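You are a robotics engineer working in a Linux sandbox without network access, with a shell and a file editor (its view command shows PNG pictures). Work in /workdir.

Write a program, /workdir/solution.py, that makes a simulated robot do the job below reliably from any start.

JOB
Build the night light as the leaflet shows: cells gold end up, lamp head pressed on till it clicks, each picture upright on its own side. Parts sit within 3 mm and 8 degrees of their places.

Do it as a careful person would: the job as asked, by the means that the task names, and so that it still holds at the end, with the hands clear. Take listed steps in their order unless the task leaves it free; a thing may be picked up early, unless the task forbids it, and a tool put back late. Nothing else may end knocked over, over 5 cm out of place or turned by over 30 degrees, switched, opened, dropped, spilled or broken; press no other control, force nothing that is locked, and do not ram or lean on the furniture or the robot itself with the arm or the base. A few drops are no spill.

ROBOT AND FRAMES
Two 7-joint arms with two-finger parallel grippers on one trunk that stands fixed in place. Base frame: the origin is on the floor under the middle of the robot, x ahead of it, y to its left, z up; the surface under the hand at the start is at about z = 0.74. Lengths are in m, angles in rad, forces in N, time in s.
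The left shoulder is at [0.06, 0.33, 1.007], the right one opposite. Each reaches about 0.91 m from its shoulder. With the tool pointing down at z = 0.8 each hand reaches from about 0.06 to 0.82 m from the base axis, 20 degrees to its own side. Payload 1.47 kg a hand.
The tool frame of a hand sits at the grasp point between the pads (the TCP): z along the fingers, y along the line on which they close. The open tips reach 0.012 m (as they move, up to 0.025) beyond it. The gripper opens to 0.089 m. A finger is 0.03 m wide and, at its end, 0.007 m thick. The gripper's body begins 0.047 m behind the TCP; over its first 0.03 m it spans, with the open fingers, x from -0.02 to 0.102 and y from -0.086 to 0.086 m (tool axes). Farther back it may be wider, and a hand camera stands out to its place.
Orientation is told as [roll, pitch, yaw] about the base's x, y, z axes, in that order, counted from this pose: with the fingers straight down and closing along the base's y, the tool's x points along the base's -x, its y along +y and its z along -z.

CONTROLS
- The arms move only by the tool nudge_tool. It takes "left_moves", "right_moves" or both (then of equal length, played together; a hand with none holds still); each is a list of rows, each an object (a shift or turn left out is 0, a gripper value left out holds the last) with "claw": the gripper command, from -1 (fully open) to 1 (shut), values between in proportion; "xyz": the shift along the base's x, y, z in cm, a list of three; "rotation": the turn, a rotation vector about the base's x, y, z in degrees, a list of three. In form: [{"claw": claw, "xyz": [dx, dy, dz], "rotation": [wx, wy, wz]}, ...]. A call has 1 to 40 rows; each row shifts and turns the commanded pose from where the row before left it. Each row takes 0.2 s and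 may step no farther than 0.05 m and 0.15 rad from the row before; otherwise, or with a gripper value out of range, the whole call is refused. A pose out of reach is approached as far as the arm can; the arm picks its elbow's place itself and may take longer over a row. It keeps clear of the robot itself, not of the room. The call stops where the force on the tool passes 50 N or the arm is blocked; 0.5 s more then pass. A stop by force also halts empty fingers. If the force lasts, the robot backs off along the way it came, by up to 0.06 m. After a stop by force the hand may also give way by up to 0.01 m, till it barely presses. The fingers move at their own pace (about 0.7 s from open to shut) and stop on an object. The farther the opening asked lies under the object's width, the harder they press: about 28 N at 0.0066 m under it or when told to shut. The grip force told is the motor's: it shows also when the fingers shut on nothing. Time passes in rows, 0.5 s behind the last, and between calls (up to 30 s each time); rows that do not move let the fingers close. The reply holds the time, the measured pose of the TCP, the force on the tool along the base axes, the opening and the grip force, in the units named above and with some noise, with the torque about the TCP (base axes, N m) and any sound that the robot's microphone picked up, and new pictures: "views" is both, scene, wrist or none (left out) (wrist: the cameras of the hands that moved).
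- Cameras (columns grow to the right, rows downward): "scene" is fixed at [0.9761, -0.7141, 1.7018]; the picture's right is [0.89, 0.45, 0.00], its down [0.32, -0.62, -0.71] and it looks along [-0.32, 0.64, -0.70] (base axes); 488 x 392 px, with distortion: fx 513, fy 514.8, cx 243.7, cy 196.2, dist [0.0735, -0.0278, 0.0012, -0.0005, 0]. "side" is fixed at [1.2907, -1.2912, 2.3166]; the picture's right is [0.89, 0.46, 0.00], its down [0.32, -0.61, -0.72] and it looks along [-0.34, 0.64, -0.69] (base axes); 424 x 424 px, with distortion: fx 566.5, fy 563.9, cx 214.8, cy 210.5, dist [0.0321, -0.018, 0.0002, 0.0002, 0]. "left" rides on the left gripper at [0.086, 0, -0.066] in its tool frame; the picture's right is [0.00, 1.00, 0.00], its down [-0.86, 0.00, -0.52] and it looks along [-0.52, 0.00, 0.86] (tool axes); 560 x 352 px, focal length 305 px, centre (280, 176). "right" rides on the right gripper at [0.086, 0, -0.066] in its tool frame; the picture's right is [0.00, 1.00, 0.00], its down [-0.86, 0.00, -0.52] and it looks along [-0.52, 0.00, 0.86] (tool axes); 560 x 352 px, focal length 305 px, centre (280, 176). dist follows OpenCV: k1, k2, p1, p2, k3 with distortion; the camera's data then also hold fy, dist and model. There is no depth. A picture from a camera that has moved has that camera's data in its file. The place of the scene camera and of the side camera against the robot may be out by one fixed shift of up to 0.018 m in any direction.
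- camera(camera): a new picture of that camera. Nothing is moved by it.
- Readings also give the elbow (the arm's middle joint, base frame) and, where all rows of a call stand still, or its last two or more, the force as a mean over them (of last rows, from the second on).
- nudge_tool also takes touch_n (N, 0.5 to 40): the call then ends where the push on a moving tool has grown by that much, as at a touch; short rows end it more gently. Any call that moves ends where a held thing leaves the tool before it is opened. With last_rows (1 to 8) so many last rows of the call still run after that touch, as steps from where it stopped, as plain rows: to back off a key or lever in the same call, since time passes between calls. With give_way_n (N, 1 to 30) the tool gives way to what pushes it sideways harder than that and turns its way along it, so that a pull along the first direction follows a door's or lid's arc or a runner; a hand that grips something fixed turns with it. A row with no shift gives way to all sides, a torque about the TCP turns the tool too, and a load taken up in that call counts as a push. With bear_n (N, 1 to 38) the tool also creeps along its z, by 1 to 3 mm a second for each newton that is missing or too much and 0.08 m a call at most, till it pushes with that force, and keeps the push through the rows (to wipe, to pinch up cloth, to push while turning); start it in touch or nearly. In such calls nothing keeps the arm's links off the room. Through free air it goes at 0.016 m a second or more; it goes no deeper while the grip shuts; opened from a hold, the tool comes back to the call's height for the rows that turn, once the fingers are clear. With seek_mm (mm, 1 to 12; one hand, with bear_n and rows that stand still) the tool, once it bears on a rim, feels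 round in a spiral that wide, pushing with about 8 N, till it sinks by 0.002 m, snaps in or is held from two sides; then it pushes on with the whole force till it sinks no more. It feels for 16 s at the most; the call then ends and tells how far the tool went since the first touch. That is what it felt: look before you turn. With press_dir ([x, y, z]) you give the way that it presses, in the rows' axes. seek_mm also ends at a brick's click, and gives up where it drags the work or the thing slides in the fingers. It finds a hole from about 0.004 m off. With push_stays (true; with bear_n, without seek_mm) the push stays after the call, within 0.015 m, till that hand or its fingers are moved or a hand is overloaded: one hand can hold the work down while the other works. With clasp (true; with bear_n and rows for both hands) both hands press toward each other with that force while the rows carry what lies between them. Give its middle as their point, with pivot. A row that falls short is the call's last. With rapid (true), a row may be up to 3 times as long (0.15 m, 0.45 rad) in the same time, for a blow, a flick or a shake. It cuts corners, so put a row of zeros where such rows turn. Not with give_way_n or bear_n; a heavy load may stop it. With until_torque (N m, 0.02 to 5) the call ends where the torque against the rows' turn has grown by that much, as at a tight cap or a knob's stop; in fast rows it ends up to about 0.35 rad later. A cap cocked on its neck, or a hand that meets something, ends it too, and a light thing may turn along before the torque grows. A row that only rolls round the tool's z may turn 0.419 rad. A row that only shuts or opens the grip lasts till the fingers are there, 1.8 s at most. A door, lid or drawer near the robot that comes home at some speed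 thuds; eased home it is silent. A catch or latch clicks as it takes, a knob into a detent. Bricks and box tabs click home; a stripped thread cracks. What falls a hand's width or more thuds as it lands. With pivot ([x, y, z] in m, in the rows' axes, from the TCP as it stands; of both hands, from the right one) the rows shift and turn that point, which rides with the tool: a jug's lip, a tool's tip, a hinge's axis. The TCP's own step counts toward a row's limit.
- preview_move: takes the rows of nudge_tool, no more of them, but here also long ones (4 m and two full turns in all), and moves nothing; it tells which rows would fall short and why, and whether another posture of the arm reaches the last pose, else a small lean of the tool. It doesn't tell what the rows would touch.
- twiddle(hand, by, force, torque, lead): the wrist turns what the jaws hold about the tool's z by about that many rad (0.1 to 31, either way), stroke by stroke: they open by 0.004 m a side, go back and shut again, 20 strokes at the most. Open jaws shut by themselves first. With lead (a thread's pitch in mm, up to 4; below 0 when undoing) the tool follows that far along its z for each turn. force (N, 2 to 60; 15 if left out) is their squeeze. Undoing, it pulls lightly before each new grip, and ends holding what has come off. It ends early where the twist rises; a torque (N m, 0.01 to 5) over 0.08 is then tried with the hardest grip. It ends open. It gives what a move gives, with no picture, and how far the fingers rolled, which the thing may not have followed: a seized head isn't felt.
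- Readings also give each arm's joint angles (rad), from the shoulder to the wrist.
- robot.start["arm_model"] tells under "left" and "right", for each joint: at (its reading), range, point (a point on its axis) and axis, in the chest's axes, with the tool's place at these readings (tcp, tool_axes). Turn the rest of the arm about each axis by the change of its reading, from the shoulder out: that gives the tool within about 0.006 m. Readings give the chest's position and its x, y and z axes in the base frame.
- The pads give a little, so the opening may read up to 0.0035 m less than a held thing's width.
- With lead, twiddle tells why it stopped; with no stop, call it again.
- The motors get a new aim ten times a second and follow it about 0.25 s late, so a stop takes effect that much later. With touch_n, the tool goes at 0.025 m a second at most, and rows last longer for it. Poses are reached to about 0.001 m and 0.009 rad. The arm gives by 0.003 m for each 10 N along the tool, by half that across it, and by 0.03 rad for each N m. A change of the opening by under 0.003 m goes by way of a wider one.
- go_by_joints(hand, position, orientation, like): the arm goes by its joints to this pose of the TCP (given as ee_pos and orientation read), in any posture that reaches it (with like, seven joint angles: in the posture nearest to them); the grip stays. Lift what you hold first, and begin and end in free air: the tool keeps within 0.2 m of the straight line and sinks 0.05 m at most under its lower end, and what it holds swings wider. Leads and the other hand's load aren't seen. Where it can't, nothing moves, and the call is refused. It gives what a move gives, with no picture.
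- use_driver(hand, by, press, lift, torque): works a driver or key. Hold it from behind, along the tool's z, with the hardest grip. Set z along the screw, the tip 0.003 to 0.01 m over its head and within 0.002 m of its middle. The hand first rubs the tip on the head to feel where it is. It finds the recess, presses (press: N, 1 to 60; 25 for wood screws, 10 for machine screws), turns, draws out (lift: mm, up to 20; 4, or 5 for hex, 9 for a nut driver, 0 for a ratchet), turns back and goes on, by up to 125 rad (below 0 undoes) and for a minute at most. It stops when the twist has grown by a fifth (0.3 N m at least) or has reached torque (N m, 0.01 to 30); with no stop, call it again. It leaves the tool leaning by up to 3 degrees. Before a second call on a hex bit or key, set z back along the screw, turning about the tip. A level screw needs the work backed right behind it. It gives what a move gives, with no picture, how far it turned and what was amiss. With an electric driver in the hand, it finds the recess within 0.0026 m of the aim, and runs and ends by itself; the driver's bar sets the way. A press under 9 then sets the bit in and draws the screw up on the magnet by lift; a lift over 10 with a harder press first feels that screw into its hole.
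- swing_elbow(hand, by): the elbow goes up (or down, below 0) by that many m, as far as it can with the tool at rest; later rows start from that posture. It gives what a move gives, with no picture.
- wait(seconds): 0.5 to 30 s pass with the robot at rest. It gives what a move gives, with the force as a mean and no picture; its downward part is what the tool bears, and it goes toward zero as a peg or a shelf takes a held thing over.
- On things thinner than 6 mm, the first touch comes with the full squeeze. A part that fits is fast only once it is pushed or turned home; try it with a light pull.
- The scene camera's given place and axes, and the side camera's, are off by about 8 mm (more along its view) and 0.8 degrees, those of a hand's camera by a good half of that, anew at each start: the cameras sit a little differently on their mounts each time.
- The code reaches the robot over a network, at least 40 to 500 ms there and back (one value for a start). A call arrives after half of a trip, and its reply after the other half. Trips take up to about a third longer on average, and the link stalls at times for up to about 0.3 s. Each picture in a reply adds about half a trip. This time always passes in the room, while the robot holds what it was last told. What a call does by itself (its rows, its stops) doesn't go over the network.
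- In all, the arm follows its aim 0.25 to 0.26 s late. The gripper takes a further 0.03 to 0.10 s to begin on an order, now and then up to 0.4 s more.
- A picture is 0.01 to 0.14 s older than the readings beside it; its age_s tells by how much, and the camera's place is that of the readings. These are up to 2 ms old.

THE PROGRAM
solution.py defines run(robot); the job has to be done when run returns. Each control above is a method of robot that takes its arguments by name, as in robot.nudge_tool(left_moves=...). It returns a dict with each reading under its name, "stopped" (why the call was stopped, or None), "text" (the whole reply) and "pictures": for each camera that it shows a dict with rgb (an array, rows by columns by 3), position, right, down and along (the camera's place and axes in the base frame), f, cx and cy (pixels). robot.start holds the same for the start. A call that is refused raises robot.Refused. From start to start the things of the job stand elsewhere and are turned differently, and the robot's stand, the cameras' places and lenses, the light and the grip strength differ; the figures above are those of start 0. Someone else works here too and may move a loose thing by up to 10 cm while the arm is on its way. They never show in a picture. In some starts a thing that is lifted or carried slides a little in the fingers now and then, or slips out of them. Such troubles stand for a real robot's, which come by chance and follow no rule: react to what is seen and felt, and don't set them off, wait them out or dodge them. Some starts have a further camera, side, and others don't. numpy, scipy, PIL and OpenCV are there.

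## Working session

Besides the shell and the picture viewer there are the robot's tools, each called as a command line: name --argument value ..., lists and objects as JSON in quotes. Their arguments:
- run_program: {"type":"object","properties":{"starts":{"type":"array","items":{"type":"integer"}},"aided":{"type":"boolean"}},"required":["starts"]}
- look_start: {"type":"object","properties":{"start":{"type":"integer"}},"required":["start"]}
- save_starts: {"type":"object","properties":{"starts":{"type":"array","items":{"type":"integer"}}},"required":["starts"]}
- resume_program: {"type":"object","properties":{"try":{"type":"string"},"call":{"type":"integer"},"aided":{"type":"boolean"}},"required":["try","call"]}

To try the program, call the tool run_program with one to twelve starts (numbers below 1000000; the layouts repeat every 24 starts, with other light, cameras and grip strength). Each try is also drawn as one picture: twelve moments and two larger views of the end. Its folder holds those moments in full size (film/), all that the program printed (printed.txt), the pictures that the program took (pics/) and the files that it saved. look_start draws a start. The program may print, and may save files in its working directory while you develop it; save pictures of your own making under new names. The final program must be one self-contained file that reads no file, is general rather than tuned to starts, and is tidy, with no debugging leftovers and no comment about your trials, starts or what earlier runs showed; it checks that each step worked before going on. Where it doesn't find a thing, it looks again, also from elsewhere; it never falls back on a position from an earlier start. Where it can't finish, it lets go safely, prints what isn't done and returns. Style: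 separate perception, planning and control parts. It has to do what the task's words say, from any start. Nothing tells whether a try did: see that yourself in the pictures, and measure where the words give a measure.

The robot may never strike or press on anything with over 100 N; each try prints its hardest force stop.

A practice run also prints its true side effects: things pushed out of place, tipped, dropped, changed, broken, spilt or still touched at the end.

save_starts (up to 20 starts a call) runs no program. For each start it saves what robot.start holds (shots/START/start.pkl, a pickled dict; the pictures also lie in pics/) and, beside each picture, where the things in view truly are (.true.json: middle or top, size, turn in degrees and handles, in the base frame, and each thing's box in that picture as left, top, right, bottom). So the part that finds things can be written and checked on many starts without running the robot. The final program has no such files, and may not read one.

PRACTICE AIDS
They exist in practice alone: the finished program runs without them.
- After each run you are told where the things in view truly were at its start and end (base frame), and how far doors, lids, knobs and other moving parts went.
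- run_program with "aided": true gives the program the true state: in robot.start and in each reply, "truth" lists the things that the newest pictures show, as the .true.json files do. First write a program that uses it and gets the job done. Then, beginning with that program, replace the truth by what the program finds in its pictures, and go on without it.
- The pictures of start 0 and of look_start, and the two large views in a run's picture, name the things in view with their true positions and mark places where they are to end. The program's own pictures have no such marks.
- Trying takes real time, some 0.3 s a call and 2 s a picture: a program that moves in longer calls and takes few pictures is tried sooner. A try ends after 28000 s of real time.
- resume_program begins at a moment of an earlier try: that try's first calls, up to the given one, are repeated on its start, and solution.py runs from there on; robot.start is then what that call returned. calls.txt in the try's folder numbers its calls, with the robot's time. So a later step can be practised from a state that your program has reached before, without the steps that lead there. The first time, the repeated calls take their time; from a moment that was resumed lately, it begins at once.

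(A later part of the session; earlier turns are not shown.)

```bash
cd /workdir && ls && wc -l src/*.py && cat build.sh && cat tmp/harness.py tmp/exp2.py
```

```text
__pycache__
build.sh
pics
runs
shots
solution.py
src
src_v1
src_v2
start0
tmp
   93 src/a_head.py
  391 src/b_kit.py
  613 src/c_see.py
   77 src/d_arm.py
  200 src/e_plan.py
  155 src/f_hand.py
  208 src/g_move.py
  270 src/h_job.py
 2007 total
#!/bin/bash
# build.sh [extra files]: concatenates the source into solution.py
cd /workdir; cat src/[a-z]_*.py "$@" > solution.py; python3 -m py_compile solution.py && wc -l solution.py

# ---- development harness ----
import pickle, time, traceback
np.set_printoptions(precision=2, suppress=True, linewidth=200)
LOG = open('log.txt', 'w'); T0 = time.time(); SHOWN = []
def fmt(a):
    if isinstance(a, (float, np.floating)): return f'{a:.4g}'
    if isinstance(a, (tuple, list)): return '(' + ' '.join(map(fmt, a)) + ')'
    if isinstance(a, np.ndarray) and a.size and np.abs(a).max() < 1.3 and a.shape == (3,): return np.array2string(a, precision=4)
    return str(a)
NOTED = []
def log(*a):
    LOG.write(' '.join(map(fmt, a)) + '\n'); LOG.flush()
    if a[0] in ('SETBACK', '  MISS') and (a[0] == '  MISS' or str(a[1]) not in NOTED[-1:]): NOTED.append(str(a[1]) if len(a) > 1 else 'miss')
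_init = View.__init__
def _keep(self, picture, camera, gap): _init(self, picture, camera, gap); self.picture, self.gap = picture, gap
View.__init__ = _keep
STATES = open('states.seq', 'wb')
def show(job, view, name, s=1.6):
    hand = [h for h in job.hands if h.camera is view.camera][0]; T = job.kit.things
    pickle.dump(dict(name=name, pic=view.picture, err=hand.camera.error.copy(), gap=view.gap, tool=view.tool, hand=hand.name,
        things=[(t.name, t.pose, T.index(t.parent) if t.parent in T else 'hand' if t.parent else None) for t in T]), STATES); STATES.flush()
    im = cv2.resize((255 * (np.clip(view.image[:, :, ::-1], 0, 255) / 255.) ** .65).astype(np.uint8), None, fx=s, fy=s, interpolation=cv2.INTER_CUBIC)
    for t in job.kit.known():
        P, n = job.eyes.edges(view, t, False); sh, st = job.eyes.measure(view, P, n, 2)
        for p, a, b in zip(view.project(P), sh, st): cv2.circle(im, tuple((((p + .5) * s - .5) * 8).round().astype(int).tolist()), 8, (0, 255, 0) if abs(a) < 1.1 and b > .04 else (0, 0, 255), -1, cv2.LINE_AA, 3)
    SHOWN.append(name); cv2.imwrite(f'o{len(SHOWN):03d}_{name}.jpg', im, [cv2.IMWRITE_JPEG_QUALITY, 90]); log('   shown', len(SHOWN), name)
class Spy:
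    def __init__(self, robot): self.r = robot; self.start = robot.start; self.Refused = robot.Refused; self.n = 0; self.rec = open('replies.pkl', 'wb'); pickle.dump(('start', {}, robot.start), self.rec)
    def __getattr__(self, k):
        def call(**kw):
            r = getattr(self.r, k)(**kw); self.n += 1; self.last = r
            pickle.dump((k, kw, r), self.rec); self.rec.flush()
            h = next((h for h in HANDS if h + '_moves' in kw), kw.get('hand'))
            if h and h + '_ee_pos' in r:
                rows = kw.get(h + '_moves', []); d = np.sum([x.get('xyz', [0, 0, 0]) for x in rows] + [[0, 0, 0]], 0) * 10
                o = {a: b for a, b in kw.items() if not a.endswith('_moves')} if k == 'nudge_tool' else f"{k} e{np.round((np.array(r[h + '_ee_pos']) - kw.get('position', 0)) * 1000, 1)} q{np.round(r[h + '_joint angles'], 2)}"
                extra = [l[:110] for l in r['text'].split('\n') if l and not l.startswith(('t:', 'left_', 'right_', 'chest', 'stopped')) and 'joints allow' not in l]
                log(f'      #{self.n} {h[0]} {len(rows)}r', np.round(d, 1), [x['claw'] for x in rows if 'claw' in x] or '', o or '', '->', (np.array(r[h + '_ee_pos']) * 1000).round(1), 'F', np.round(r.get(h + '_mean force', r[h + '_ft_force']), 1), 'g', r[h + '_finger_gap'], (r['stopped'] or '')[:70], 't', r['t'], ' / '.join(extra)[:300] if (r['stopped'] or 'heard' in r['text'] or 'reach' in r['text'] or 'seek_mm' in kw) else '')
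            return r
        return call
def truth_log(job, name):
    log('time', time.time() - T0, job.robot.last['t'])
    for t in job.robot.last.get('truth') or []:
        if name in t['name']: log('   truth', t['name'], np.array(t['centre']), t.get('yaw'), t.get('tilt'), t.get('foot_top_z'))
def save_job(job, tag):
    T = job.kit.things
    pickle.dump(dict(tag=tag, call=job.robot.n, cams=[h.camera.error.copy() for h in job.hands], bias=[h.bias.copy() for h in job.hands],
        things=[(t.name, t.local, T.index(t.parent) if t.parent in T else None, t.last_seen) for t in T], done=[T.index(t) for t in job.done]), JOBS); JOBS.flush()
JOBS = open('jobs.seq', 'wb')
_fit_one = Job.fit_one
def _fit(job, *a): save_job(job, 'step'); return _fit_one(job, *a)
Job.fit_one = _fit

def dev_recover(job, part):
    log('LOST', part.name, part.last_seen[:3, 3], job.robot.last['text'][-400:])
    spot = part.last_seen[:3, 3] * [1, 1, 0] + Z * TABLE
    for x, y in ((0, 0), (-0.1, 0.1), (-0.1, -0.1), (0.1, 0)):
        show(job, job.look_down(job.active, spot + (x, y, 0), 1.12), 'lost')
    raise RuntimeError('lost ' + part.name)

def run(robot):
    robot = Spy(robot)
    job = Job(robot)
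    try:
        job.build()
    except Exception as e:
        log(traceback.format_exc()); print('END', repr(e)[:150])
    print(len(job.done), 'parts;', '; '.join(NOTED)[:300])
```

```bash
cd /workdir && cat src/a_head.py src/b_kit.py
```

```text
"""Builds the night light kit as its leaflet shows.

The file has five parts: geometry, the kit's shapes, perception (finding the
parts in the hand cameras' pictures), planning (arm, grasp and path) and
control (moves, grips and the steps of the job).
"""
import collections
import functools
import itertools

import cv2
import numpy as np
from scipy.spatial import cKDTree
from scipy.spatial.transform import Rotation

MM = 0.001
HANDS = ("left", "right")
X, Y, Z = np.eye(3)


# ----------------------------------------------------------------------------
# Geometry: poses are 4 x 4 matrices
# ----------------------------------------------------------------------------

def pose(position=(0, 0, 0), rotation=None):
    T = np.eye(4)
    T[:3, 3] = position
    if rotation is not None:
        T[:3, :3] = rotation
    return T


def turn(vector):
    return cv2.Rodrigues(np.asarray(vector, float))[0]


def turn_vector(R):
    return Rotation.from_matrix(R).as_rotvec()


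def upright(x, y, z, yaw=0.0):
    return pose((x, y, z), turn(Z * yaw))


def about(point, vector):
    """The turn about an axis through that point."""
    R = turn(vector)
    return pose(point - R @ point, R)


def inverse(T):
    return pose(-T[:3, :3].T @ T[:3, 3], T[:3, :3].T)


def rigid(T):
    """The pose without the rounding errors that it has gathered."""
    return None if T is None else pose(T[:3, 3], Rotation.from_matrix(T[:3, :3]).as_matrix())


def apply(T, points):
    return np.asarray(points) @ T[:3, :3].T + T[:3, 3]


def shifted(T, shift):
    T = T.copy()
    T[..., :3, 3] += shift
    return T


def yaw_of(T):
    return np.arctan2(T[1, 0] - T[0, 1], T[0, 0] + T[1, 1])


def lean_of(T):
    return np.arccos(np.clip(T[2, 2], -1, 1))


def x_upwards(T):
    """The pose turned about its own z till its x points up as far as it can."""
    return T @ upright(0, 0, 0, np.arctan2(T[2, 1], T[2, 0]))


def wrap(angle, period=2 * np.pi):
    return (angle + period / 2) % period - period / 2


def unit(v):
    return v / np.maximum(np.linalg.norm(v, axis=-1, keepdims=True), 1e-12)


def norm(v):
    return np.linalg.norm(v, axis=-1)


# ----------------------------------------------------------------------------
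# The kit: shapes (in mm, origin at the foot) and the places of its parts
# ----------------------------------------------------------------------------

TABLE = 0.74                # each hand's height error against it is measured
CORNERS = ((-1, -1), (1, -1), (1, 1), (-1, 1))
NO_SOLIDS = np.zeros(0, [("frame", float, (4, 4)), ("half", float, 3), ("round", bool)])


class Shape:
    """Solids that hide and obstruct, edges to fit, and coloured spots to search for."""

    def __init__(self, period=2 * np.pi):
        self.period = period    # turn about z after which it looks the same; 0 if round
        self.solids, self.hulls, self.spots = NO_SOLIDS, [], []
        self.motif = np.zeros((0, 3))   # points that are printed on at one end but not at the other
        self.points, self.tangents = np.zeros((0, 3)), np.zeros((0, 3))

    def box(self, xs, ys, zs, slope=0.0, is_round=False):
        low, high = np.array([xs, ys, zs], float).T * MM
        frame = pose(rotation=turn(X * slope)) @ pose((low + high) / 2)
        self.solids = np.append(self.solids, np.array((frame, np.abs(high - low) / 2, is_round), NO_SOLIDS.dtype))

    def cylinder(self, radius, zs):
        self.box((-radius, radius), (-radius, radius), zs, is_round=True)

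    def edge(self, points, tangents):
        self.points = np.vstack([self.points, np.asarray(points) * MM])
        self.tangents = np.vstack([self.tangents, unit(tangents)])

    def line(self, a, b, spacing=3.0):
        a, b = np.array(a, float), np.array(b, float)
        count = max(2, int(round(norm(b - a) / spacing)))
        self.edge(a + np.outer((np.arange(count) + 0.5) / count, b - a), np.tile(b - a, (count, 1)))

    def rectangle(self, x, y, half_x, half_y, z, trim, spacing=3.0):
        for side in (-1, 1):
            self.line((x - half_x + trim, y + side * half_y, z), (x + half_x - trim, y + side * half_y, z), spacing)
            self.line((x + side * half_x, y - half_y + trim, z), (x + side * half_x, y + half_y - trim, z), spacing)

    def circle(self, x, y, radius, z, count):
        points = ring(radius, z, count)
        self.edge(points + (x, y, 0), np.cross(Z, points))

    def outline(self, points):
        """A convex piece that is known by its outline."""
        self.hulls.append(np.asarray(points, float) * MM)

    def turned(self, profile):
        self.outline(np.vstack([ring(radius, z, 48) for radius, z in profile]))

    def spot(self, colour, points):
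        self.spots.append((colour, np.asarray(points, float).reshape(-1, 3) * MM))

    def at(self, T):
        return placed(self.solids, T)

    def middle(self):
        return (self.surface.min(0) + self.surface.max(0)) / 2

    def surface(self):
        points = []
        for frame, half, is_round in self.solids:
            spacing = 4 * MM if half.max() < 0.1 else 12 * MM
            cloud = grid(*[np.linspace(-1, 1, 2 * int(h / spacing) + 3) for h in half])
            cloud = cloud[np.abs(cloud).max(1) == 1]
            if is_round:
                cloud[:, :2] = unit(cloud[:, :2]) * np.abs(cloud[:, :2]).max(1, keepdims=True)
            points.append(apply(frame, cloud * half))
        return np.vstack(points)


def placed(solids, T):
    solids = solids.copy()
    solids["frame"] = T @ solids["frame"]
    return solids


def on_table(shape, T):
    """The pose raised or lowered till the shape touches the table."""
    return shifted(T, Z * (TABLE - apply(T, shape.surface)[:, 2].min()))


def symmetries(shape):
    """The turns about z that leave a shape looking the same."""
    return np.array([upright(0, 0, 0, yaw) for yaw in np.arange(0, 6.28, shape.period or np.pi / 12)])


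def ring(radius, z, count):
    angles = np.arange(count) * 2 * np.pi / count
    return np.c_[radius * np.cos(angles), radius * np.sin(angles), np.full(count, float(z))]


def grid(xs, ys, zs):
    return np.array(list(itertools.product(xs, ys, zs)), float)


def border(half_x, half_y, z, count=4):
    along = np.linspace(-1, 1, count)
    return np.unique(np.vstack([grid(along, (-1, 1), [1]), grid((-1, 1), along, [1])]), axis=0) * (half_x, half_y, z)


def base_shape():
    s = Shape(np.pi / 2)
    s.box((-61, 61), (-61, 61), (0, 20))
    s.cylinder(23, (20, 30))
    s.cylinder(18.5, (30, 38))
    s.rectangle(0, 0, 61, 61, 20, 8, 4)
    for a, b in CORNERS:
        s.rectangle(47 * a, 47 * b, 5.8, 5.8, 20, 1.5, 2)
    for a in (-1, 1):
        s.circle(8.6 * a, 0, 7.5, 38, 20)
    s.spot("walnut", np.vstack([grid((-30, 0, 30), (-53, 53), [20]), grid((-53, 53), (-30, 0, 30), [20]),
                                border(35, 35, 20, 3)]))
    s.spot("black", ring(11, 38, 8))
    s.spot("table", border(75, 75, 8))
    return s


def tray_shape():
    s = Shape()
    s.box((-60, 60), (-80, 80), (0, 18))
    s.rectangle(0, 0, 60, 80, 18, 10, 4)
    s.spot("beech", np.vstack([border(52, 72, 18, 5), grid([0], (-55, -28, 0, 28, 55), [18])]))
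    s.spot("table", border(74, 94, 8))
    return s


def rack_shape():
    s = Shape(np.pi)
    s.box((-55, 55), (-80, 80), (0, 30))
    s.rectangle(0, 0, 55, 80, 30, 10, 4)
    s.spot("beech", border(48, 73, 30, 5))
    s.spot("table", border(70, 95, 10))
    return s


def cell_shape():
    s = Shape(0)
    s.cylinder(7, (0, 48.5))
    s.turned([(6.6, 0), (7.1, 0.7), (7.1, 47.8), (6.7, 48.5)])
    s.turned([(2.5, 48.5), (2.5, 50)])
    s.circle(0, 0, 7.1, 32.2, 20)
    s.circle(0, 0, 6.8, 48.5, 20)
    s.spot("gold", np.vstack([ring(4, 46, 3), grid([0], [0], (36, 40, 44))]))
    s.spot("black", grid([0], [0], (4, 12, 20, 27)))
    return s


def post_shape():
    """Origin at the shoulder over the tenon; the grooves face +x and +y."""
    s, half = Shape(), 8.8
    s.box((-9, 9), (-9, 9), (0, 110))
    s.box((-5, 5), (-5, 5), (-13, 0))
    s.cylinder(3.8, (110, 119))
    s.turned([(3.4, 110.3), (3.4, 116.8), (2, 119)])
    s.rectangle(0, 0, 5, 5, -12.5, 1, 1.3)
    for a, b in CORNERS:
        s.line((a * half, b * half, 2), (a * half, b * half, 108), 6)
    for order, side in itertools.product(([0, 1, 2], [1, 0, 2]), (-1, 1)):
        for ends, spacing in ((((half, 2.15, 8), (half, 2.15, 108)), 8), (((half, 3, 110), (half, 8, 110)), 1.5),
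                              (((-half, 0, 110), (-half, 8, 110)), 1.5), (((half, 6, 0), (half, 8, 0)), 1),
                              (((-half, 6, 0), (-half, 8, 0)), 1)):
            s.line(*(np.array(ends) * (1, side, 1))[:, order], spacing)
    s.spot("walnut", np.vstack([border(6, 6, 107, 2), grid([0], [0], range(-6, 100, 17))]))
    s.spot("beech", (0, 0, 117))
    return s


def panel_shape(colour, motif=()):
    s = Shape(np.pi)
    s.motif = np.array([(side * x, 0, z) for x, z in motif for side in (-1, 1)]) * MM
    s.box((-42, 42), (-1.5, 1.5), (0, 109))
    s.outline(grid((-42, 42), (-1.5, 1.5), (0, 109)))
    for x, z in itertools.product((-42, 42), (0, 109)):
        s.line((x, -1.1, z), (x, 1.1, z), 0.5)
    s.spot(colour, np.vstack([grid((-34, -17, 0, 17, 34), [0], (6, 95, 104)), grid((-36, 36), [0], (30, 55, 80))]))
    return s


def lamp_shape():
    s = Shape(0)
    s.cylinder(23, (0, 63))
    s.turned([(22.9, 0), (22.9, 50.4), (20, 58.1), (14, 62)])
    s.spot("milk", np.vstack([ring(13, 58, 8), [(0, 0, 60)], ring(10, 35, 4)]))
    s.spot("table", ring(38, 35, 12))
    return s


def frame_shape():
    s = Shape(np.pi / 2)
    for side in (-1, 1):
        s.box((-61, 61), (30 * side, 61 * side), (0, 11))
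        s.box((30 * side, 61 * side), (-30, 30), (0, 11))
    s.rectangle(0, 0, 61, 61, 11, 8, 4)
    s.rectangle(0, 0, 30, 30, 11, 3, 3)
    for a, b in CORNERS:
        s.circle(47 * a, 47 * b, 4, 11, 10)
    s.spot("walnut", np.vstack([grid((-30, 0, 30), (-53, -38, 38, 53), [11]),
                                grid((-53, -38, 38, 53), (-30, 0, 30), [11])]))
    s.spot("table", np.vstack([border(18, 18, 5, 3), border(73, 73, 5, 3)]))
    return s


def roof_shape():
    s = Shape(np.pi / 2)
    s.box((-42, 42), (-42, 42), (10, 14))
    s.box((-29, 29), (-29, 29), (0, 20))
    s.box((-17, 17), (-17, 17), (20, 28))
    s.cylinder(8.7, (28, 47))
    s.outline(np.vstack([grid((-42, 42), (-42, 42), (10.4, 13.1)), grid((-10, 10), (-10, 10), [30])]))
    s.turned([(8.7, 30.3), (8.7, 45), (7.2, 46.5)])
    s.spot("red", np.vstack([border(36, 36, 16), border(25, 25, 22, 3)]))
    s.spot("gold", ring(2.5, 46, 3))
    s.spot("table", border(52, 52, 6))
    return s


def leaflet_shape():
    """Origin at the middle of its front edge."""
    s, slope = Shape(), np.radians(60)
    sheet = turn(X * slope).T
    s.box((-212, 212), (0, 307), (-12, 0), slope=slope)
    s.box((-212, 212), (120, 200), (0, 180))
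    for a, b in (((-210, 0), (210, 0)), ((-210, 0), (-210, 305)), ((210, 0), (210, 305)), ((-210, 305), (210, 305))):
        s.line((*a, 0) @ sheet, (*b, 0) @ sheet, 12)
    for side in (-1, 1):
        s.line((102 + 34 * side, 20, 0) @ sheet, (102 + 34 * side, 80, 0) @ sheet, 5)
        s.line((72, 50 + 34 * side, 0) @ sheet, (132, 50 + 34 * side, 0) @ sheet, 5)
    s.spot("print", np.vstack([grid((84, 120), (32, 50, 68), [0]), grid((-120, -103, -86), (45, 70), [0]),
                               grid((-175, -152, -130), [218], [0])]) @ sheet)
    s.spot("paper", np.vstack([grid((-185, -155, -50, 0, 50, 155, 185), (25, 70), [0]),
                               grid((-105, 0, 105), (130, 230), [0])]) @ sheet)
    return s


def seat(x, y, z, quarters=0):
    return upright(x * MM, y * MM, z * MM, quarters * np.pi / 2)


PANEL_COLOURS = {"star": "yellow", "cloud": "green", "moon": "blue", "cat": "pink"}
PANEL_MOTIFS = {"star": ((0, 72), (10, 68), (20, 28)), "cloud": ((8, 72), (20, 63)),
                "moon": ((0, 34), (4, 35)), "cat": ((22, 76), (2, 32))}

# Where the holders keep the parts.
TRAY_CELLS = [seat(x, -55, 6) for x in (-30, 30)]
TRAY_POSTS = [seat(-30, 0, 19), seat(30, 0, 19), seat(-30, 55, 19, -1), seat(30, 55, 19, 1)]
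RACK_SLOTS = [seat(0, y, 6) for y in (-60, -20, 20, 60)]

# Where the leaflet puts them on the base, whose red tab points to -y.
BASE_TAB = grid((-6, 0, 6), [-63.3], [13]) * MM
CELL_PLACES = [seat(x, 0, 20) for x in (-8.6, 8.6)]
LAMP_PLACE = seat(0, 0, 30)
POST_PLACES = [seat(47 * a, 47 * b, 20, k) for k, (a, b) in enumerate(CORNERS)]
PANEL_PLACES = {"star": seat(-47, 0, 20, 3), "cloud": seat(0, 47, 20, 2),
                "moon": seat(47, 0, 20, 1), "cat": seat(0, -47, 20, 0)}
FRAME_PLACE = seat(0, 0, 130)
ROOF_PLACE = seat(0, 0, 131)


class Thing:
    """A body in the room. With a parent it rides on that, at the pose local."""

    def __init__(self, name, shape, local=None, parent=None):
        self.name, self.shape = name, shape
        self.kind = name.split()[-1]
        self.parent, self.children, self.last_seen = None, [], None
        self.attach(parent, local)

    def attach(self, parent, local):
        if self.parent:
            self.parent.children.remove(self)
        self.parent, self.local = parent, rigid(local)
        if parent:
            parent.children.append(self)

    def lose(self):
        if self.pose is not None:
            self.last_seen = self.pose
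        self.attach(None, None)

    @property
    def pose(self):
        if self.parent is None:
            return self.local
        return None if self.parent.pose is None else self.parent.pose @ self.local

    @pose.setter
    def pose(self, T):
        self.local = rigid(T if self.parent is None else inverse(self.parent.pose) @ T)

    @property
    def middle(self):
        return apply(self.pose, self.shape.middle)

    @property
    def root(self):
        return self.parent.root if self.parent else self

    def family(self):
        """Itself and all that rides on it, each with its pose relative to it."""
        members = [(self, np.eye(4))]
        for child in self.children:
            members += [(thing, child.local @ T) for thing, T in child.family()]
        return members

    def solids(self):
        return self.shape.at(self.pose)

    def top(self):
        return max(apply(thing.pose, thing.shape.surface)[:, 2].max() for thing, _ in self.family())


def solids_of(things):
    return np.concatenate([NO_SOLIDS] + [thing.solids() for thing in things], dtype=NO_SOLIDS.dtype)


class Kit:
    """All things of the job. A pose of None means not found yet."""

    def __init__(self):
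        self.base = Thing("base", base_shape())
        self.tray = Thing("post holder", tray_shape())
        self.rack = Thing("panel holder", rack_shape())
        self.lamp = Thing("lamp", lamp_shape())
        self.frame = Thing("top frame", frame_shape())
        self.roof = Thing("roof", roof_shape())
        self.leaflet = Thing("leaflet", leaflet_shape())
        self.cells = [Thing("cell", cell_shape(), T, self.tray) for T in TRAY_CELLS]
        self.posts = [Thing("post", post_shape(), T, self.tray) for T in TRAY_POSTS]
        self.panels = {name: Thing(name + " panel", panel_shape("picture"), T, self.rack)
                       for name, T in zip(PANEL_COLOURS, RACK_SLOTS)}
        self.loose = [self.base, self.tray, self.rack, self.frame, self.roof, self.lamp, self.leaflet]
        self.parts = self.cells + [self.lamp] + self.posts + list(self.panels.values()) + [self.frame, self.roof]
        self.things = [self.base, self.tray, self.rack, self.leaflet] + self.parts

    def known(self):
        return [thing for thing in self.things if thing.pose is not None]

    def places_of(self, part):
        """The vacant places that suit a part, on the base and in its holder, each as the holder and a pose on that."""
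        places = [(self.base, T) for parts, places in self.steps() for other, T in zip(parts, places) if other.name == part.name]
        places += {"cell": [(self.tray, T) for T in TRAY_CELLS], "panel": [(self.rack, T) for T in RACK_SLOTS],
                   "post": [(self.tray, T @ seat(0, 0, 0, k)) for T in TRAY_POSTS for k in range(4)]}.get(part.kind, [])
        return [(holder, T) for holder, T in places
                if all(other is part or norm((other.local - T)[:3, 3]) > 0.5 * MM for other in holder.children)]

    def missing(self):
        """For each step that is not done, the parts that are not on the base."""
        steps = [[part for part in parts if part.parent is not self.base] for parts, _ in self.steps()]
        return [parts for parts in steps if parts]

    def steps(self):
        """The leaflet's steps, each with its parts and their places on the base."""
        panels, places = [self.panels[name] for name in PANEL_PLACES], list(PANEL_PLACES.values())
        return [(self.cells, CELL_PLACES), ([self.lamp], [LAMP_PLACE]), (self.posts, POST_PLACES),
                (panels[:2], places[:2]), (panels[2:], places[2:]),
                ([self.frame], [FRAME_PLACE]), ([self.roof], [ROOF_PLACE])]


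def finger_reach(gap):
    """How far the fingertips stand out beyond the TCP at this opening."""
    return np.interp(gap, (0, 0.02, 0.044, 0.067, 0.089), (0.025, 0.0248, 0.023, 0.0187, 0.012))


@functools.cache
def finger_shape(gap, opening=None):
    """The fingers in the tool frame; with an opening, the room that they take from gap up to that."""
    s, tip, inner, outer = Shape(), finger_reach(gap) / MM, gap / 2 / MM, (opening or gap) / 2 / MM
    for side in (-1, 1):
        s.box((-15.5, 15.5), (side * inner, side * (outer + 6.5)), (tip - 48, tip))
        s.box((-11, 11), (side * inner, side * (outer + 13)), (tip - 38, tip - 12))
        s.box((-14, 14), (side * inner, side * (outer + 21)), (tip - 56, tip - 37))
    return s


@functools.cache
def hand_shape(gap):
    """The hand without its fingers, in the tool frame."""
    s, link = Shape(), 52 + 34 * gap / 0.089
    s.box((-20, 29), (-50, 50), (-80, -44))
    s.box((-31, 35), (-50, 50), (-147, -80))
    s.cylinder(42, (-290, -147))
    s.box((-8, 8), (-link, link), (-86, -32))
    s.box((69, 111), (-14, 14), (-98, -58))
    s.box((35, 80), (-6, 6), (-124, -88))
    s.box((-58, -31), (-26, 26), (-119, -76))
    return s
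```

```bash
cd /workdir && sed -n 1,330p src/c_see.py
```

```text
# ----------------------------------------------------------------------------
# Perception
# ----------------------------------------------------------------------------

CAMERA_MOUNT = pose((0.0863, 0, -0.066), np.array([[0, 1, 0], [-0.8557, 0, -0.5174], [-0.5174, 0, 0.8557]]).T)

# Mean and spread of log(G), log(R/G) and log(B/G), each against the table's.
COLOURS = {
    "table": [((-0.12, 0.005, -0.008), (0.26, 0.025, 0.025))],
    "paper": [((-0.08, 0.07, -0.07), (0.2, 0.035, 0.03))],
    "milk": [((0.25, 0.1, -0.1), (0.2, 0.04, 0.04))],
    "walnut": [((-0.8, 0.34, -0.235), (0.24, 0.06, 0.06))],
    "beech": [((-0.27, 0.26, -0.295), (0.27, 0.04, 0.05))],
    "black": [((-1.6, 0.08, -0.01), (0.65, 0.09, 0.07))],
    "red": [((-0.95, 0.82, -0.12), (0.3, 0.15, 0.08)), ((-0.35, 0.48, -0.02), (0.3, 0.14, 0.06))],
    "print": [((-1.35, 0.65, -0.17), (0.35, 0.25, 0.1))],
    "gold": [((-0.15, 0.28, -0.8), (0.42, 0.07, 0.22))],
    "yellow": [((-0.05, 0.19, -0.6), (0.35, 0.04, 0.1))],
    "green": [((-0.25, -0.25, -0.21), (0.4, 0.06, 0.05))],
    "blue": [((-0.65, -0.17, 0.38), (0.35, 0.08, 0.08))],
    "pink": [((-0.17, 0.32, -0.01), (0.35, 0.06, 0.06))],
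}
COLOURS["picture"] = [model for colour in PANEL_COLOURS.values() for model in COLOURS[colour]]

FOUND = 0.55        # the confidence that a search has to reach
MADE_OUT = 0.66     # the same for a part that may lie in any way
IN_PLACE = 0.62     # the support that a thing has where it is thought to be


class Camera:
    """What is learnt about a hand camera: how it sits on its mount, and how its arm's readings are off."""

    def __init__(self):
        self.error = np.zeros(9)    # shift and turn on the mount, shift in the room
        self.calibrated = False

    @property
    def offset(self):
        return self.error[6:]


class View:
    """One picture of a hand camera."""

    def __init__(self, picture, camera, gap):
        axes = np.c_[picture["right"], picture["down"], picture["along"]]
        self.stated = pose(picture["position"], Rotation.from_matrix(axes).as_matrix())
        self.camera, self.finger_shape = camera, finger_shape(gap)
        self.focal = picture["f"]
        self.centre = np.array([picture["cx"], picture["cy"]]) - 0.5
        self.image = cv2.GaussianBlur(picture["rgb"].astype(np.float32), (0, 0), 0.6)
        self.size = np.array(self.image.shape[1::-1])
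        self.tints, self.level = self.against_table()
        self.cache = {}

    def against_table(self):
        """Colours as logarithms relative to the table, which is the commonest pale grey."""
        log = np.log(cv2.GaussianBlur(self.image, (0, 0), 0.8) + 4)
        tints = np.dstack([log[..., 1], log[..., 0] - log[..., 1], log[..., 2] - log[..., 1]])
        few = tints[::3, ::3].reshape(-1, 3)
        pale = few[(np.abs(few[:, 1]) < 0.17) & (np.abs(few[:, 2]) < 0.17)]
        if len(pale) < 100:
            pale = few
        pale = pale[pale[:, 0] > np.percentile(pale[:, 0], 90) - 0.55]
        grey = np.median(pale, axis=0)
        for _ in range(4):
            cooler = pale[:, 1] - pale[:, 2] < grey[1] - grey[2] + 0.03
            grey = np.median(pale[cooler], axis=0)
        return tints - grey.astype(np.float32), float(np.exp(grey[0]))

    @property
    def pose(self):
        error = self.camera.error
        return shifted(self.stated @ pose(error[:3], turn(error[3:6])), error[6:])

    @property
    def tool(self):
        return shifted(self.stated @ inverse(CAMERA_MOUNT), self.camera.offset)

    def project(self, points):
        local = apply(inverse(self.pose), points)
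        return local[..., :2] / np.maximum(local[..., 2:], 0.01) * self.focal + self.centre

    def inside(self, pixels, margin=3):
        return np.all((pixels > margin) & (pixels < self.size - 1 - margin), axis=-1)

    def fingers(self):
        return self.finger_shape.at(self.tool)

    def covered(self, solids, grow=2 * MM):
        """For each pixel, 1 if it shows one of the solids."""
        mask = np.zeros(self.size[::-1], np.float32)
        for frame, half, is_round in solids:
            corners = grid(*[(-1, 1)] * 3) if not is_round else np.vstack([ring(1, z, 12) for z in (-1, 1)])
            pixels = self.project(apply(frame, corners * (half + grow)))
            cv2.fillConvexPoly(mask, cv2.convexHull(np.int32(np.clip(pixels, -4000, 4000))), 1)
        return mask

    def clear(self):
        return 1 - self.covered(self.fingers())

    def likeness(self, colour):
        """For each pixel, from 0 to 1, how well it suits the colour."""
        if colour not in self.cache:
            distance = np.min([(((self.tints - np.float32(mean)) / np.float32(spread)) ** 2).sum(-1)
                               for mean, spread in COLOURS[colour]], axis=0)
            self.cache[colour] = 1 / (1 + (distance / 8) ** 2)
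        return self.cache[colour]

    def slopes(self, blur):
        """The structure tensor of the colour image, with gradients relative to the table's brightness."""
        if blur not in self.cache:
            image = cv2.GaussianBlur(self.image, (0, 0), blur) * (max(blur, 1.0) / self.level)
            gx, gy = (cv2.Sobel(image, cv2.CV_32F, *order, scale=1 / 8) for order in ((1, 0), (0, 1)))
            self.cache[blur] = np.dstack([(gx * gx).sum(-1), (gx * gy).sum(-1), (gy * gy).sum(-1)])
        return self.cache[blur]


def lookup(image, pixels, method=cv2.INTER_LINEAR):
    flat = np.float32(pixels).reshape(-1, 2)
    padded = np.resize(flat, (-(-max(len(flat), 1) // 1024), 1024, 2))
    values = cv2.remap(image, padded, None, method)
    return values.reshape(-1, *image.shape[2:])[:len(flat)].reshape(*pixels.shape[:-1], *image.shape[2:])


def hidden(points, eye, solids, grow):
    """Which points a solid, grown by that much, hides from the eye."""
    if not len(points) or not len(solids):
        return np.zeros(len(points), bool)
    middle = points.mean(0)
    sight, away = middle - eye, solids["frame"][:, :3, 3] - eye
    aside = norm(away - np.outer(np.clip(away @ sight / (sight @ sight), 0, 1), sight))
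    solids = solids[aside < norm(solids["half"]) + norm(points - middle).max() + 2 * abs(grow)]
    R, centre, size = solids["frame"][:, :3, :3], solids["frame"][:, None, :3, 3], solids["half"][:, None] + grow
    start, ray = (points - centre) @ R, (eye - points) @ R
    ray[np.abs(ray) < 1e-9] = 1e-9
    first, second = (-size - start) / ray, (size - start) / ray
    enter, leave = np.minimum(first, second).max(-1), np.maximum(first, second).min(-1)
    start, ray, is_round = start[..., :2], ray[..., :2], solids["round"][:, None]
    a, b = (ray ** 2).sum(-1), (start * ray).sum(-1)
    root = np.sqrt(np.maximum(b * b - a * ((start ** 2).sum(-1) - size[..., 0] ** 2), 0))
    enter = np.where(is_round, np.maximum(enter, (-b - root) / a), enter)
    leave = np.where(is_round, np.minimum(leave, (-b + root) / a), leave)
    return ((leave > np.maximum(enter, 0)) & (enter < 1)).any(0)


def within(points, solids):
    """Which points lie inside a solid."""
    inside = np.zeros(points.shape[:-1], bool)
    for frame, half, is_round in solids:
        near = np.all(np.abs(points - np.float32(frame[:3, 3])) < np.abs(frame[:3, :3]) @ half, axis=-1)
        local = apply(inverse(frame), points[near])
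        inside[near] |= np.all(np.abs(local) < half, axis=-1) & (~is_round | (norm(local[:, :2]) < half[0]))
    return inside


def outline_samples(view, corners):
    """Points and directions along the outline of a convex piece as the view sees it."""
    pixels = view.project(corners)
    order = cv2.convexHull(np.float32(pixels), returnPoints=False)[:, 0]
    order = np.r_[order, order[0]]
    way = np.r_[0, np.cumsum(norm(np.diff(pixels[order], axis=0)))]
    count = int(np.clip(way[-1] / 4, 10, 200))
    at = (np.arange(count) + 0.5) * way[-1] / count
    side = np.searchsorted(way, at) - 1
    a, b = corners[order[side]], corners[order[side + 1]]
    share = (at - way[side]) / (way[side + 1] - way[side])
    near, far = (np.maximum(apply(inverse(view.pose), p)[:, 2], 0.01) for p in (a, b))
    share = share * near / (share * near + (1 - share) * far)
    return a + share[:, None] * (b - a), unit(b - a)


class Eyes:
    """Finds and measures the kit's things in views."""

    def __init__(self, kit):
        self.kit = kit

    # What should be visible

    def in_sight(self, view, thing, points, own=True):
        """Which of the thing's points are in the picture and not hidden."""
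        eye = view.pose[:3, 3]
        seen = view.inside(view.project(points))
        others = solids_of(other for other in self.kit.known() if other is not thing)
        ahead = points + unit(eye - points) * 2 * MM
        for solids, grow, start in ((view.fingers(), 1.5 * MM, points), (others, 0.4 * MM, ahead),
                                    (thing.solids() if own else NO_SOLIDS, -0.4 * MM, points)):
            seen[seen] = ~hidden(start[seen], eye, solids, grow)
        return seen

    def edges(self, view, thing, family=True):
        """Visible edge points of a thing and the edges' normals in the picture."""
        points, tangents = [np.zeros((0, 3))], [np.zeros((0, 3))]
        for member in [m for m, _ in thing.family()] if family else [thing]:
            T, shape = member.pose, member.shape
            groups = [(apply(T, shape.points), shape.tangents @ T[:3, :3].T, True)]
            groups += [(*outline_samples(view, apply(T, hull)), False) for hull in shape.hulls]
            for p, t, own in groups:
                seen = self.in_sight(view, member, p, own)
                points.append(p[seen])
                tangents.append(t[seen])
        points, tangents = np.vstack(points), np.vstack(tangents)
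        along = unit(view.project(points + tangents * 1e-4) - view.project(points))
        return points, np.c_[along[:, 1], -along[:, 0]]

    # What the pictures show there

    @staticmethod
    def measure(view, points, normals, reach):
        """For each edge point, how many pixels along its normal the picture's edge lies, and how strong that is."""
        steps = np.arange(-np.ceil(reach) - 1, np.ceil(reach) + 1.01, 0.5)
        line = view.project(points)[:, None] + normals[:, None] * steps[:, None]
        along = np.c_[-normals[:, 1], normals[:, 0]][:, None]
        profile = sum(lookup(view.image, line + k * along, cv2.INTER_CUBIC) for k in (-1, 0, 1)) / 3
        slope = norm(profile[:, 2:] - profile[:, :-2]) / view.level
        before, here, after = slope[:, :-2], slope[:, 1:-1], slope[:, 2:]
        steps = steps[2:-2]
        merit = np.where((here >= before) & (here > after), np.sqrt(here) * np.exp(-0.5 * (steps / reach) ** 2), 0)
        pick = np.arange(len(points)), merit.argmax(1)
        fine = 0.25 * (before[pick] - after[pick]) / np.minimum(before[pick] - 2 * here[pick] + after[pick], -1e-6)
        return steps[pick[1]] + np.clip(fine, -0.3, 0.3), np.where(merit[pick] > 0, here[pick], 0)

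    def support(self, views, thing, slack=None):
        """The share of the visible edge that the pictures confirm, and the number of points."""
        good = count = 0
        for view in views:
            points, normals = self.edges(view, thing)
            shift, strength = self.measure(view, points, normals, 2)
            close = np.abs(shift) < (slack or (1.1 if view.camera.calibrated else 2.5))
            good += np.sum(close * np.clip(strength / 0.05 - 0.4, 0, 1))
            count += len(points)
        return good / max(count, 1), count

    def colour_match(self, views, thing, colour=None):
        """How well the thing's own spots have their colour (or the one given); None if they are out of sight."""
        values = []
        for view in views:
            for own_colour, points in thing.shape.spots:
                if own_colour != "table":
                    points = apply(thing.pose, points)
                    points = points[self.in_sight(view, thing, points, own=False)]
                    values += list(lookup(view.likeness(colour or own_colour), view.project(points)))
        return float(np.mean(values)) if len(values) >= 3 else None

    # Fitting

    def scan(self, views, thing, frame, spans, blur, caution=0.001):
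        """Moves the thing to the best of a grid of shifts and turns, given in that frame.

        caution: how many edge points each millimetre or degree of change has to gain.
        """
        trials = np.array(list(itertools.product(*spans)), float)
        turns = Rotation.from_rotvec(trials[:, 3:]).as_matrix().astype(np.float32)
        score = np.zeros(len(trials))
        for view in views:
            points, normals = self.edges(view, thing)
            thin = slice(None, None, len(points) // 250 + 1)
            local, (nx, ny) = np.float32(apply(inverse(frame), points[thin])), np.float32(normals[thin].T)
            moved = local @ turns.transpose(0, 2, 1) + np.float32(trials[:, None, :3])
            xx, xy, yy = np.moveaxis(lookup(view.slopes(blur), view.project(apply(frame, moved))), -1, 0)
            across = np.maximum(xx * nx * nx + 2 * xy * nx * ny + yy * ny * ny, 0)
            slope = np.sqrt(across) * across / (xx + yy + 1e-9)
            score += (slope / (slope + 0.04)).sum(1) * (len(points) / max(len(local), 1))
        best = trials[np.argmax(score - caution * (norm(trials[:, :3]) / MM + np.degrees(norm(trials[:, 3:]))))]
        thing.pose = frame @ pose(best[:3], turn(best[3:])) @ inverse(frame) @ thing.pose

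    def fit(self, views, priors, cameras=None, reaches=(3, 2, 1.5, 1.5), sightings=None):
        """Least-squares fit of things' poses (and cameras' errors) to the edges in the views.

        priors: for each thing its likeliest pose, a frame, and six spreads of shift and turn in that frame.
        cameras: for each camera to be calibrated its nine spreads.
        sightings: for pairs of a view and a thing, a pose in the camera's frame to fit to instead of the picture.
        """
        cameras = cameras or {}
        spread = np.maximum(np.concatenate([p[2] for p in priors.values()] + list(cameras.values())), 1e-7)
        first = dict(zip(cameras, range(6 * len(priors), len(spread), 9)))
        for reach in reaches:
            state = []
            for thing, (likeliest, frame, _) in priors.items():
                D = inverse(frame) @ thing.pose @ inverse(likeliest) @ frame
                state += [D[:3, 3], turn_vector(D[:3, :3])]
            state = np.concatenate(state + [camera.error for camera in cameras])
            rows, shifts, trust = [np.zeros((0, len(spread)))], [[]], [[]]
            for view, (k, (thing, (_, frame, _))) in itertools.product(views, enumerate(priors.items())):
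                if sightings is not None and (view, thing) not in sightings:
                    continue
                eye, (points, normals) = view.pose, self.edges(view, thing)
                if sightings is None:
                    shift, strength = self.measure(view, points, normals, reach)
                else:
                    sighted = view.project(apply(eye @ sightings[view, thing] @ inverse(thing.pose), points))
                    shift, strength = ((sighted - view.project(points)) * normals).sum(1), np.ones(len(points))
                local = apply(inverse(eye), points)
                pull = np.c_[normals, -(normals * local[:, :2]).sum(1) / local[:, 2]] * view.focal / local[:, 2:]
                room = pull @ eye[:3, :3].T
                own = room @ frame[:3, :3]
                row = np.zeros((len(points), len(spread)))
                row[:, 6 * k:6 * k + 6] = np.c_[own, np.cross(apply(inverse(frame), points) - state[6 * k:6 * k + 3], own)]
                if view.camera in first:
                    row[:, first[view.camera]:first[view.camera] + 9] = -np.c_[pull, np.cross(local, pull), room]
                rows.append(row * spread)
                shifts.append(shift)
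                trust.append(np.clip(strength / 0.08 - 0.25, 0, 1))
            rows, shifts, trust = np.vstack(rows), np.concatenate(shifts), np.concatenate(trust)
            step = np.zeros(len(spread))
            for width in (0.5, 0.3, 0.22, 0.22):
                weight = trust / (1 + ((shifts - rows @ step) / (width * reach)) ** 2) / 0.8 ** 2
                step = np.linalg.solve(rows.T @ (rows * weight[:, None]) + np.eye(len(step)),
                                       rows.T @ (weight * shifts) - state / spread)
            state = state + step * spread
            for k, (thing, (likeliest, frame, _)) in enumerate(priors.items()):
                change = state[6 * k:6 * k + 6]
                thing.pose = frame @ pose(change[:3], turn(change[3:])) @ inverse(frame) @ likeliest
            for camera, k in first.items():
                camera.error = state[k:k + 9]

    @staticmethod
    def resting(thing):
        """The prior of a thing that rests on the table."""
        turnable = thing.shape.period or lean_of(thing.pose) > 0.1
        return thing.pose, pose(thing.middle), np.array([0.01, 0.01, 0, 0, 0, 0.1 if turnable else 0])

    def locate(self, views, thing, reach=6 * MM, turned=0.09):
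        """Measures a thing on the table whose place is roughly known."""
        for shift, angle, blur in ((reach, turned, 1.6), (reach / 3, turned / 3, 0.8)):
            shifts = np.linspace(-shift, shift, 9)
            _, frame, spread = self.resting(thing)
```

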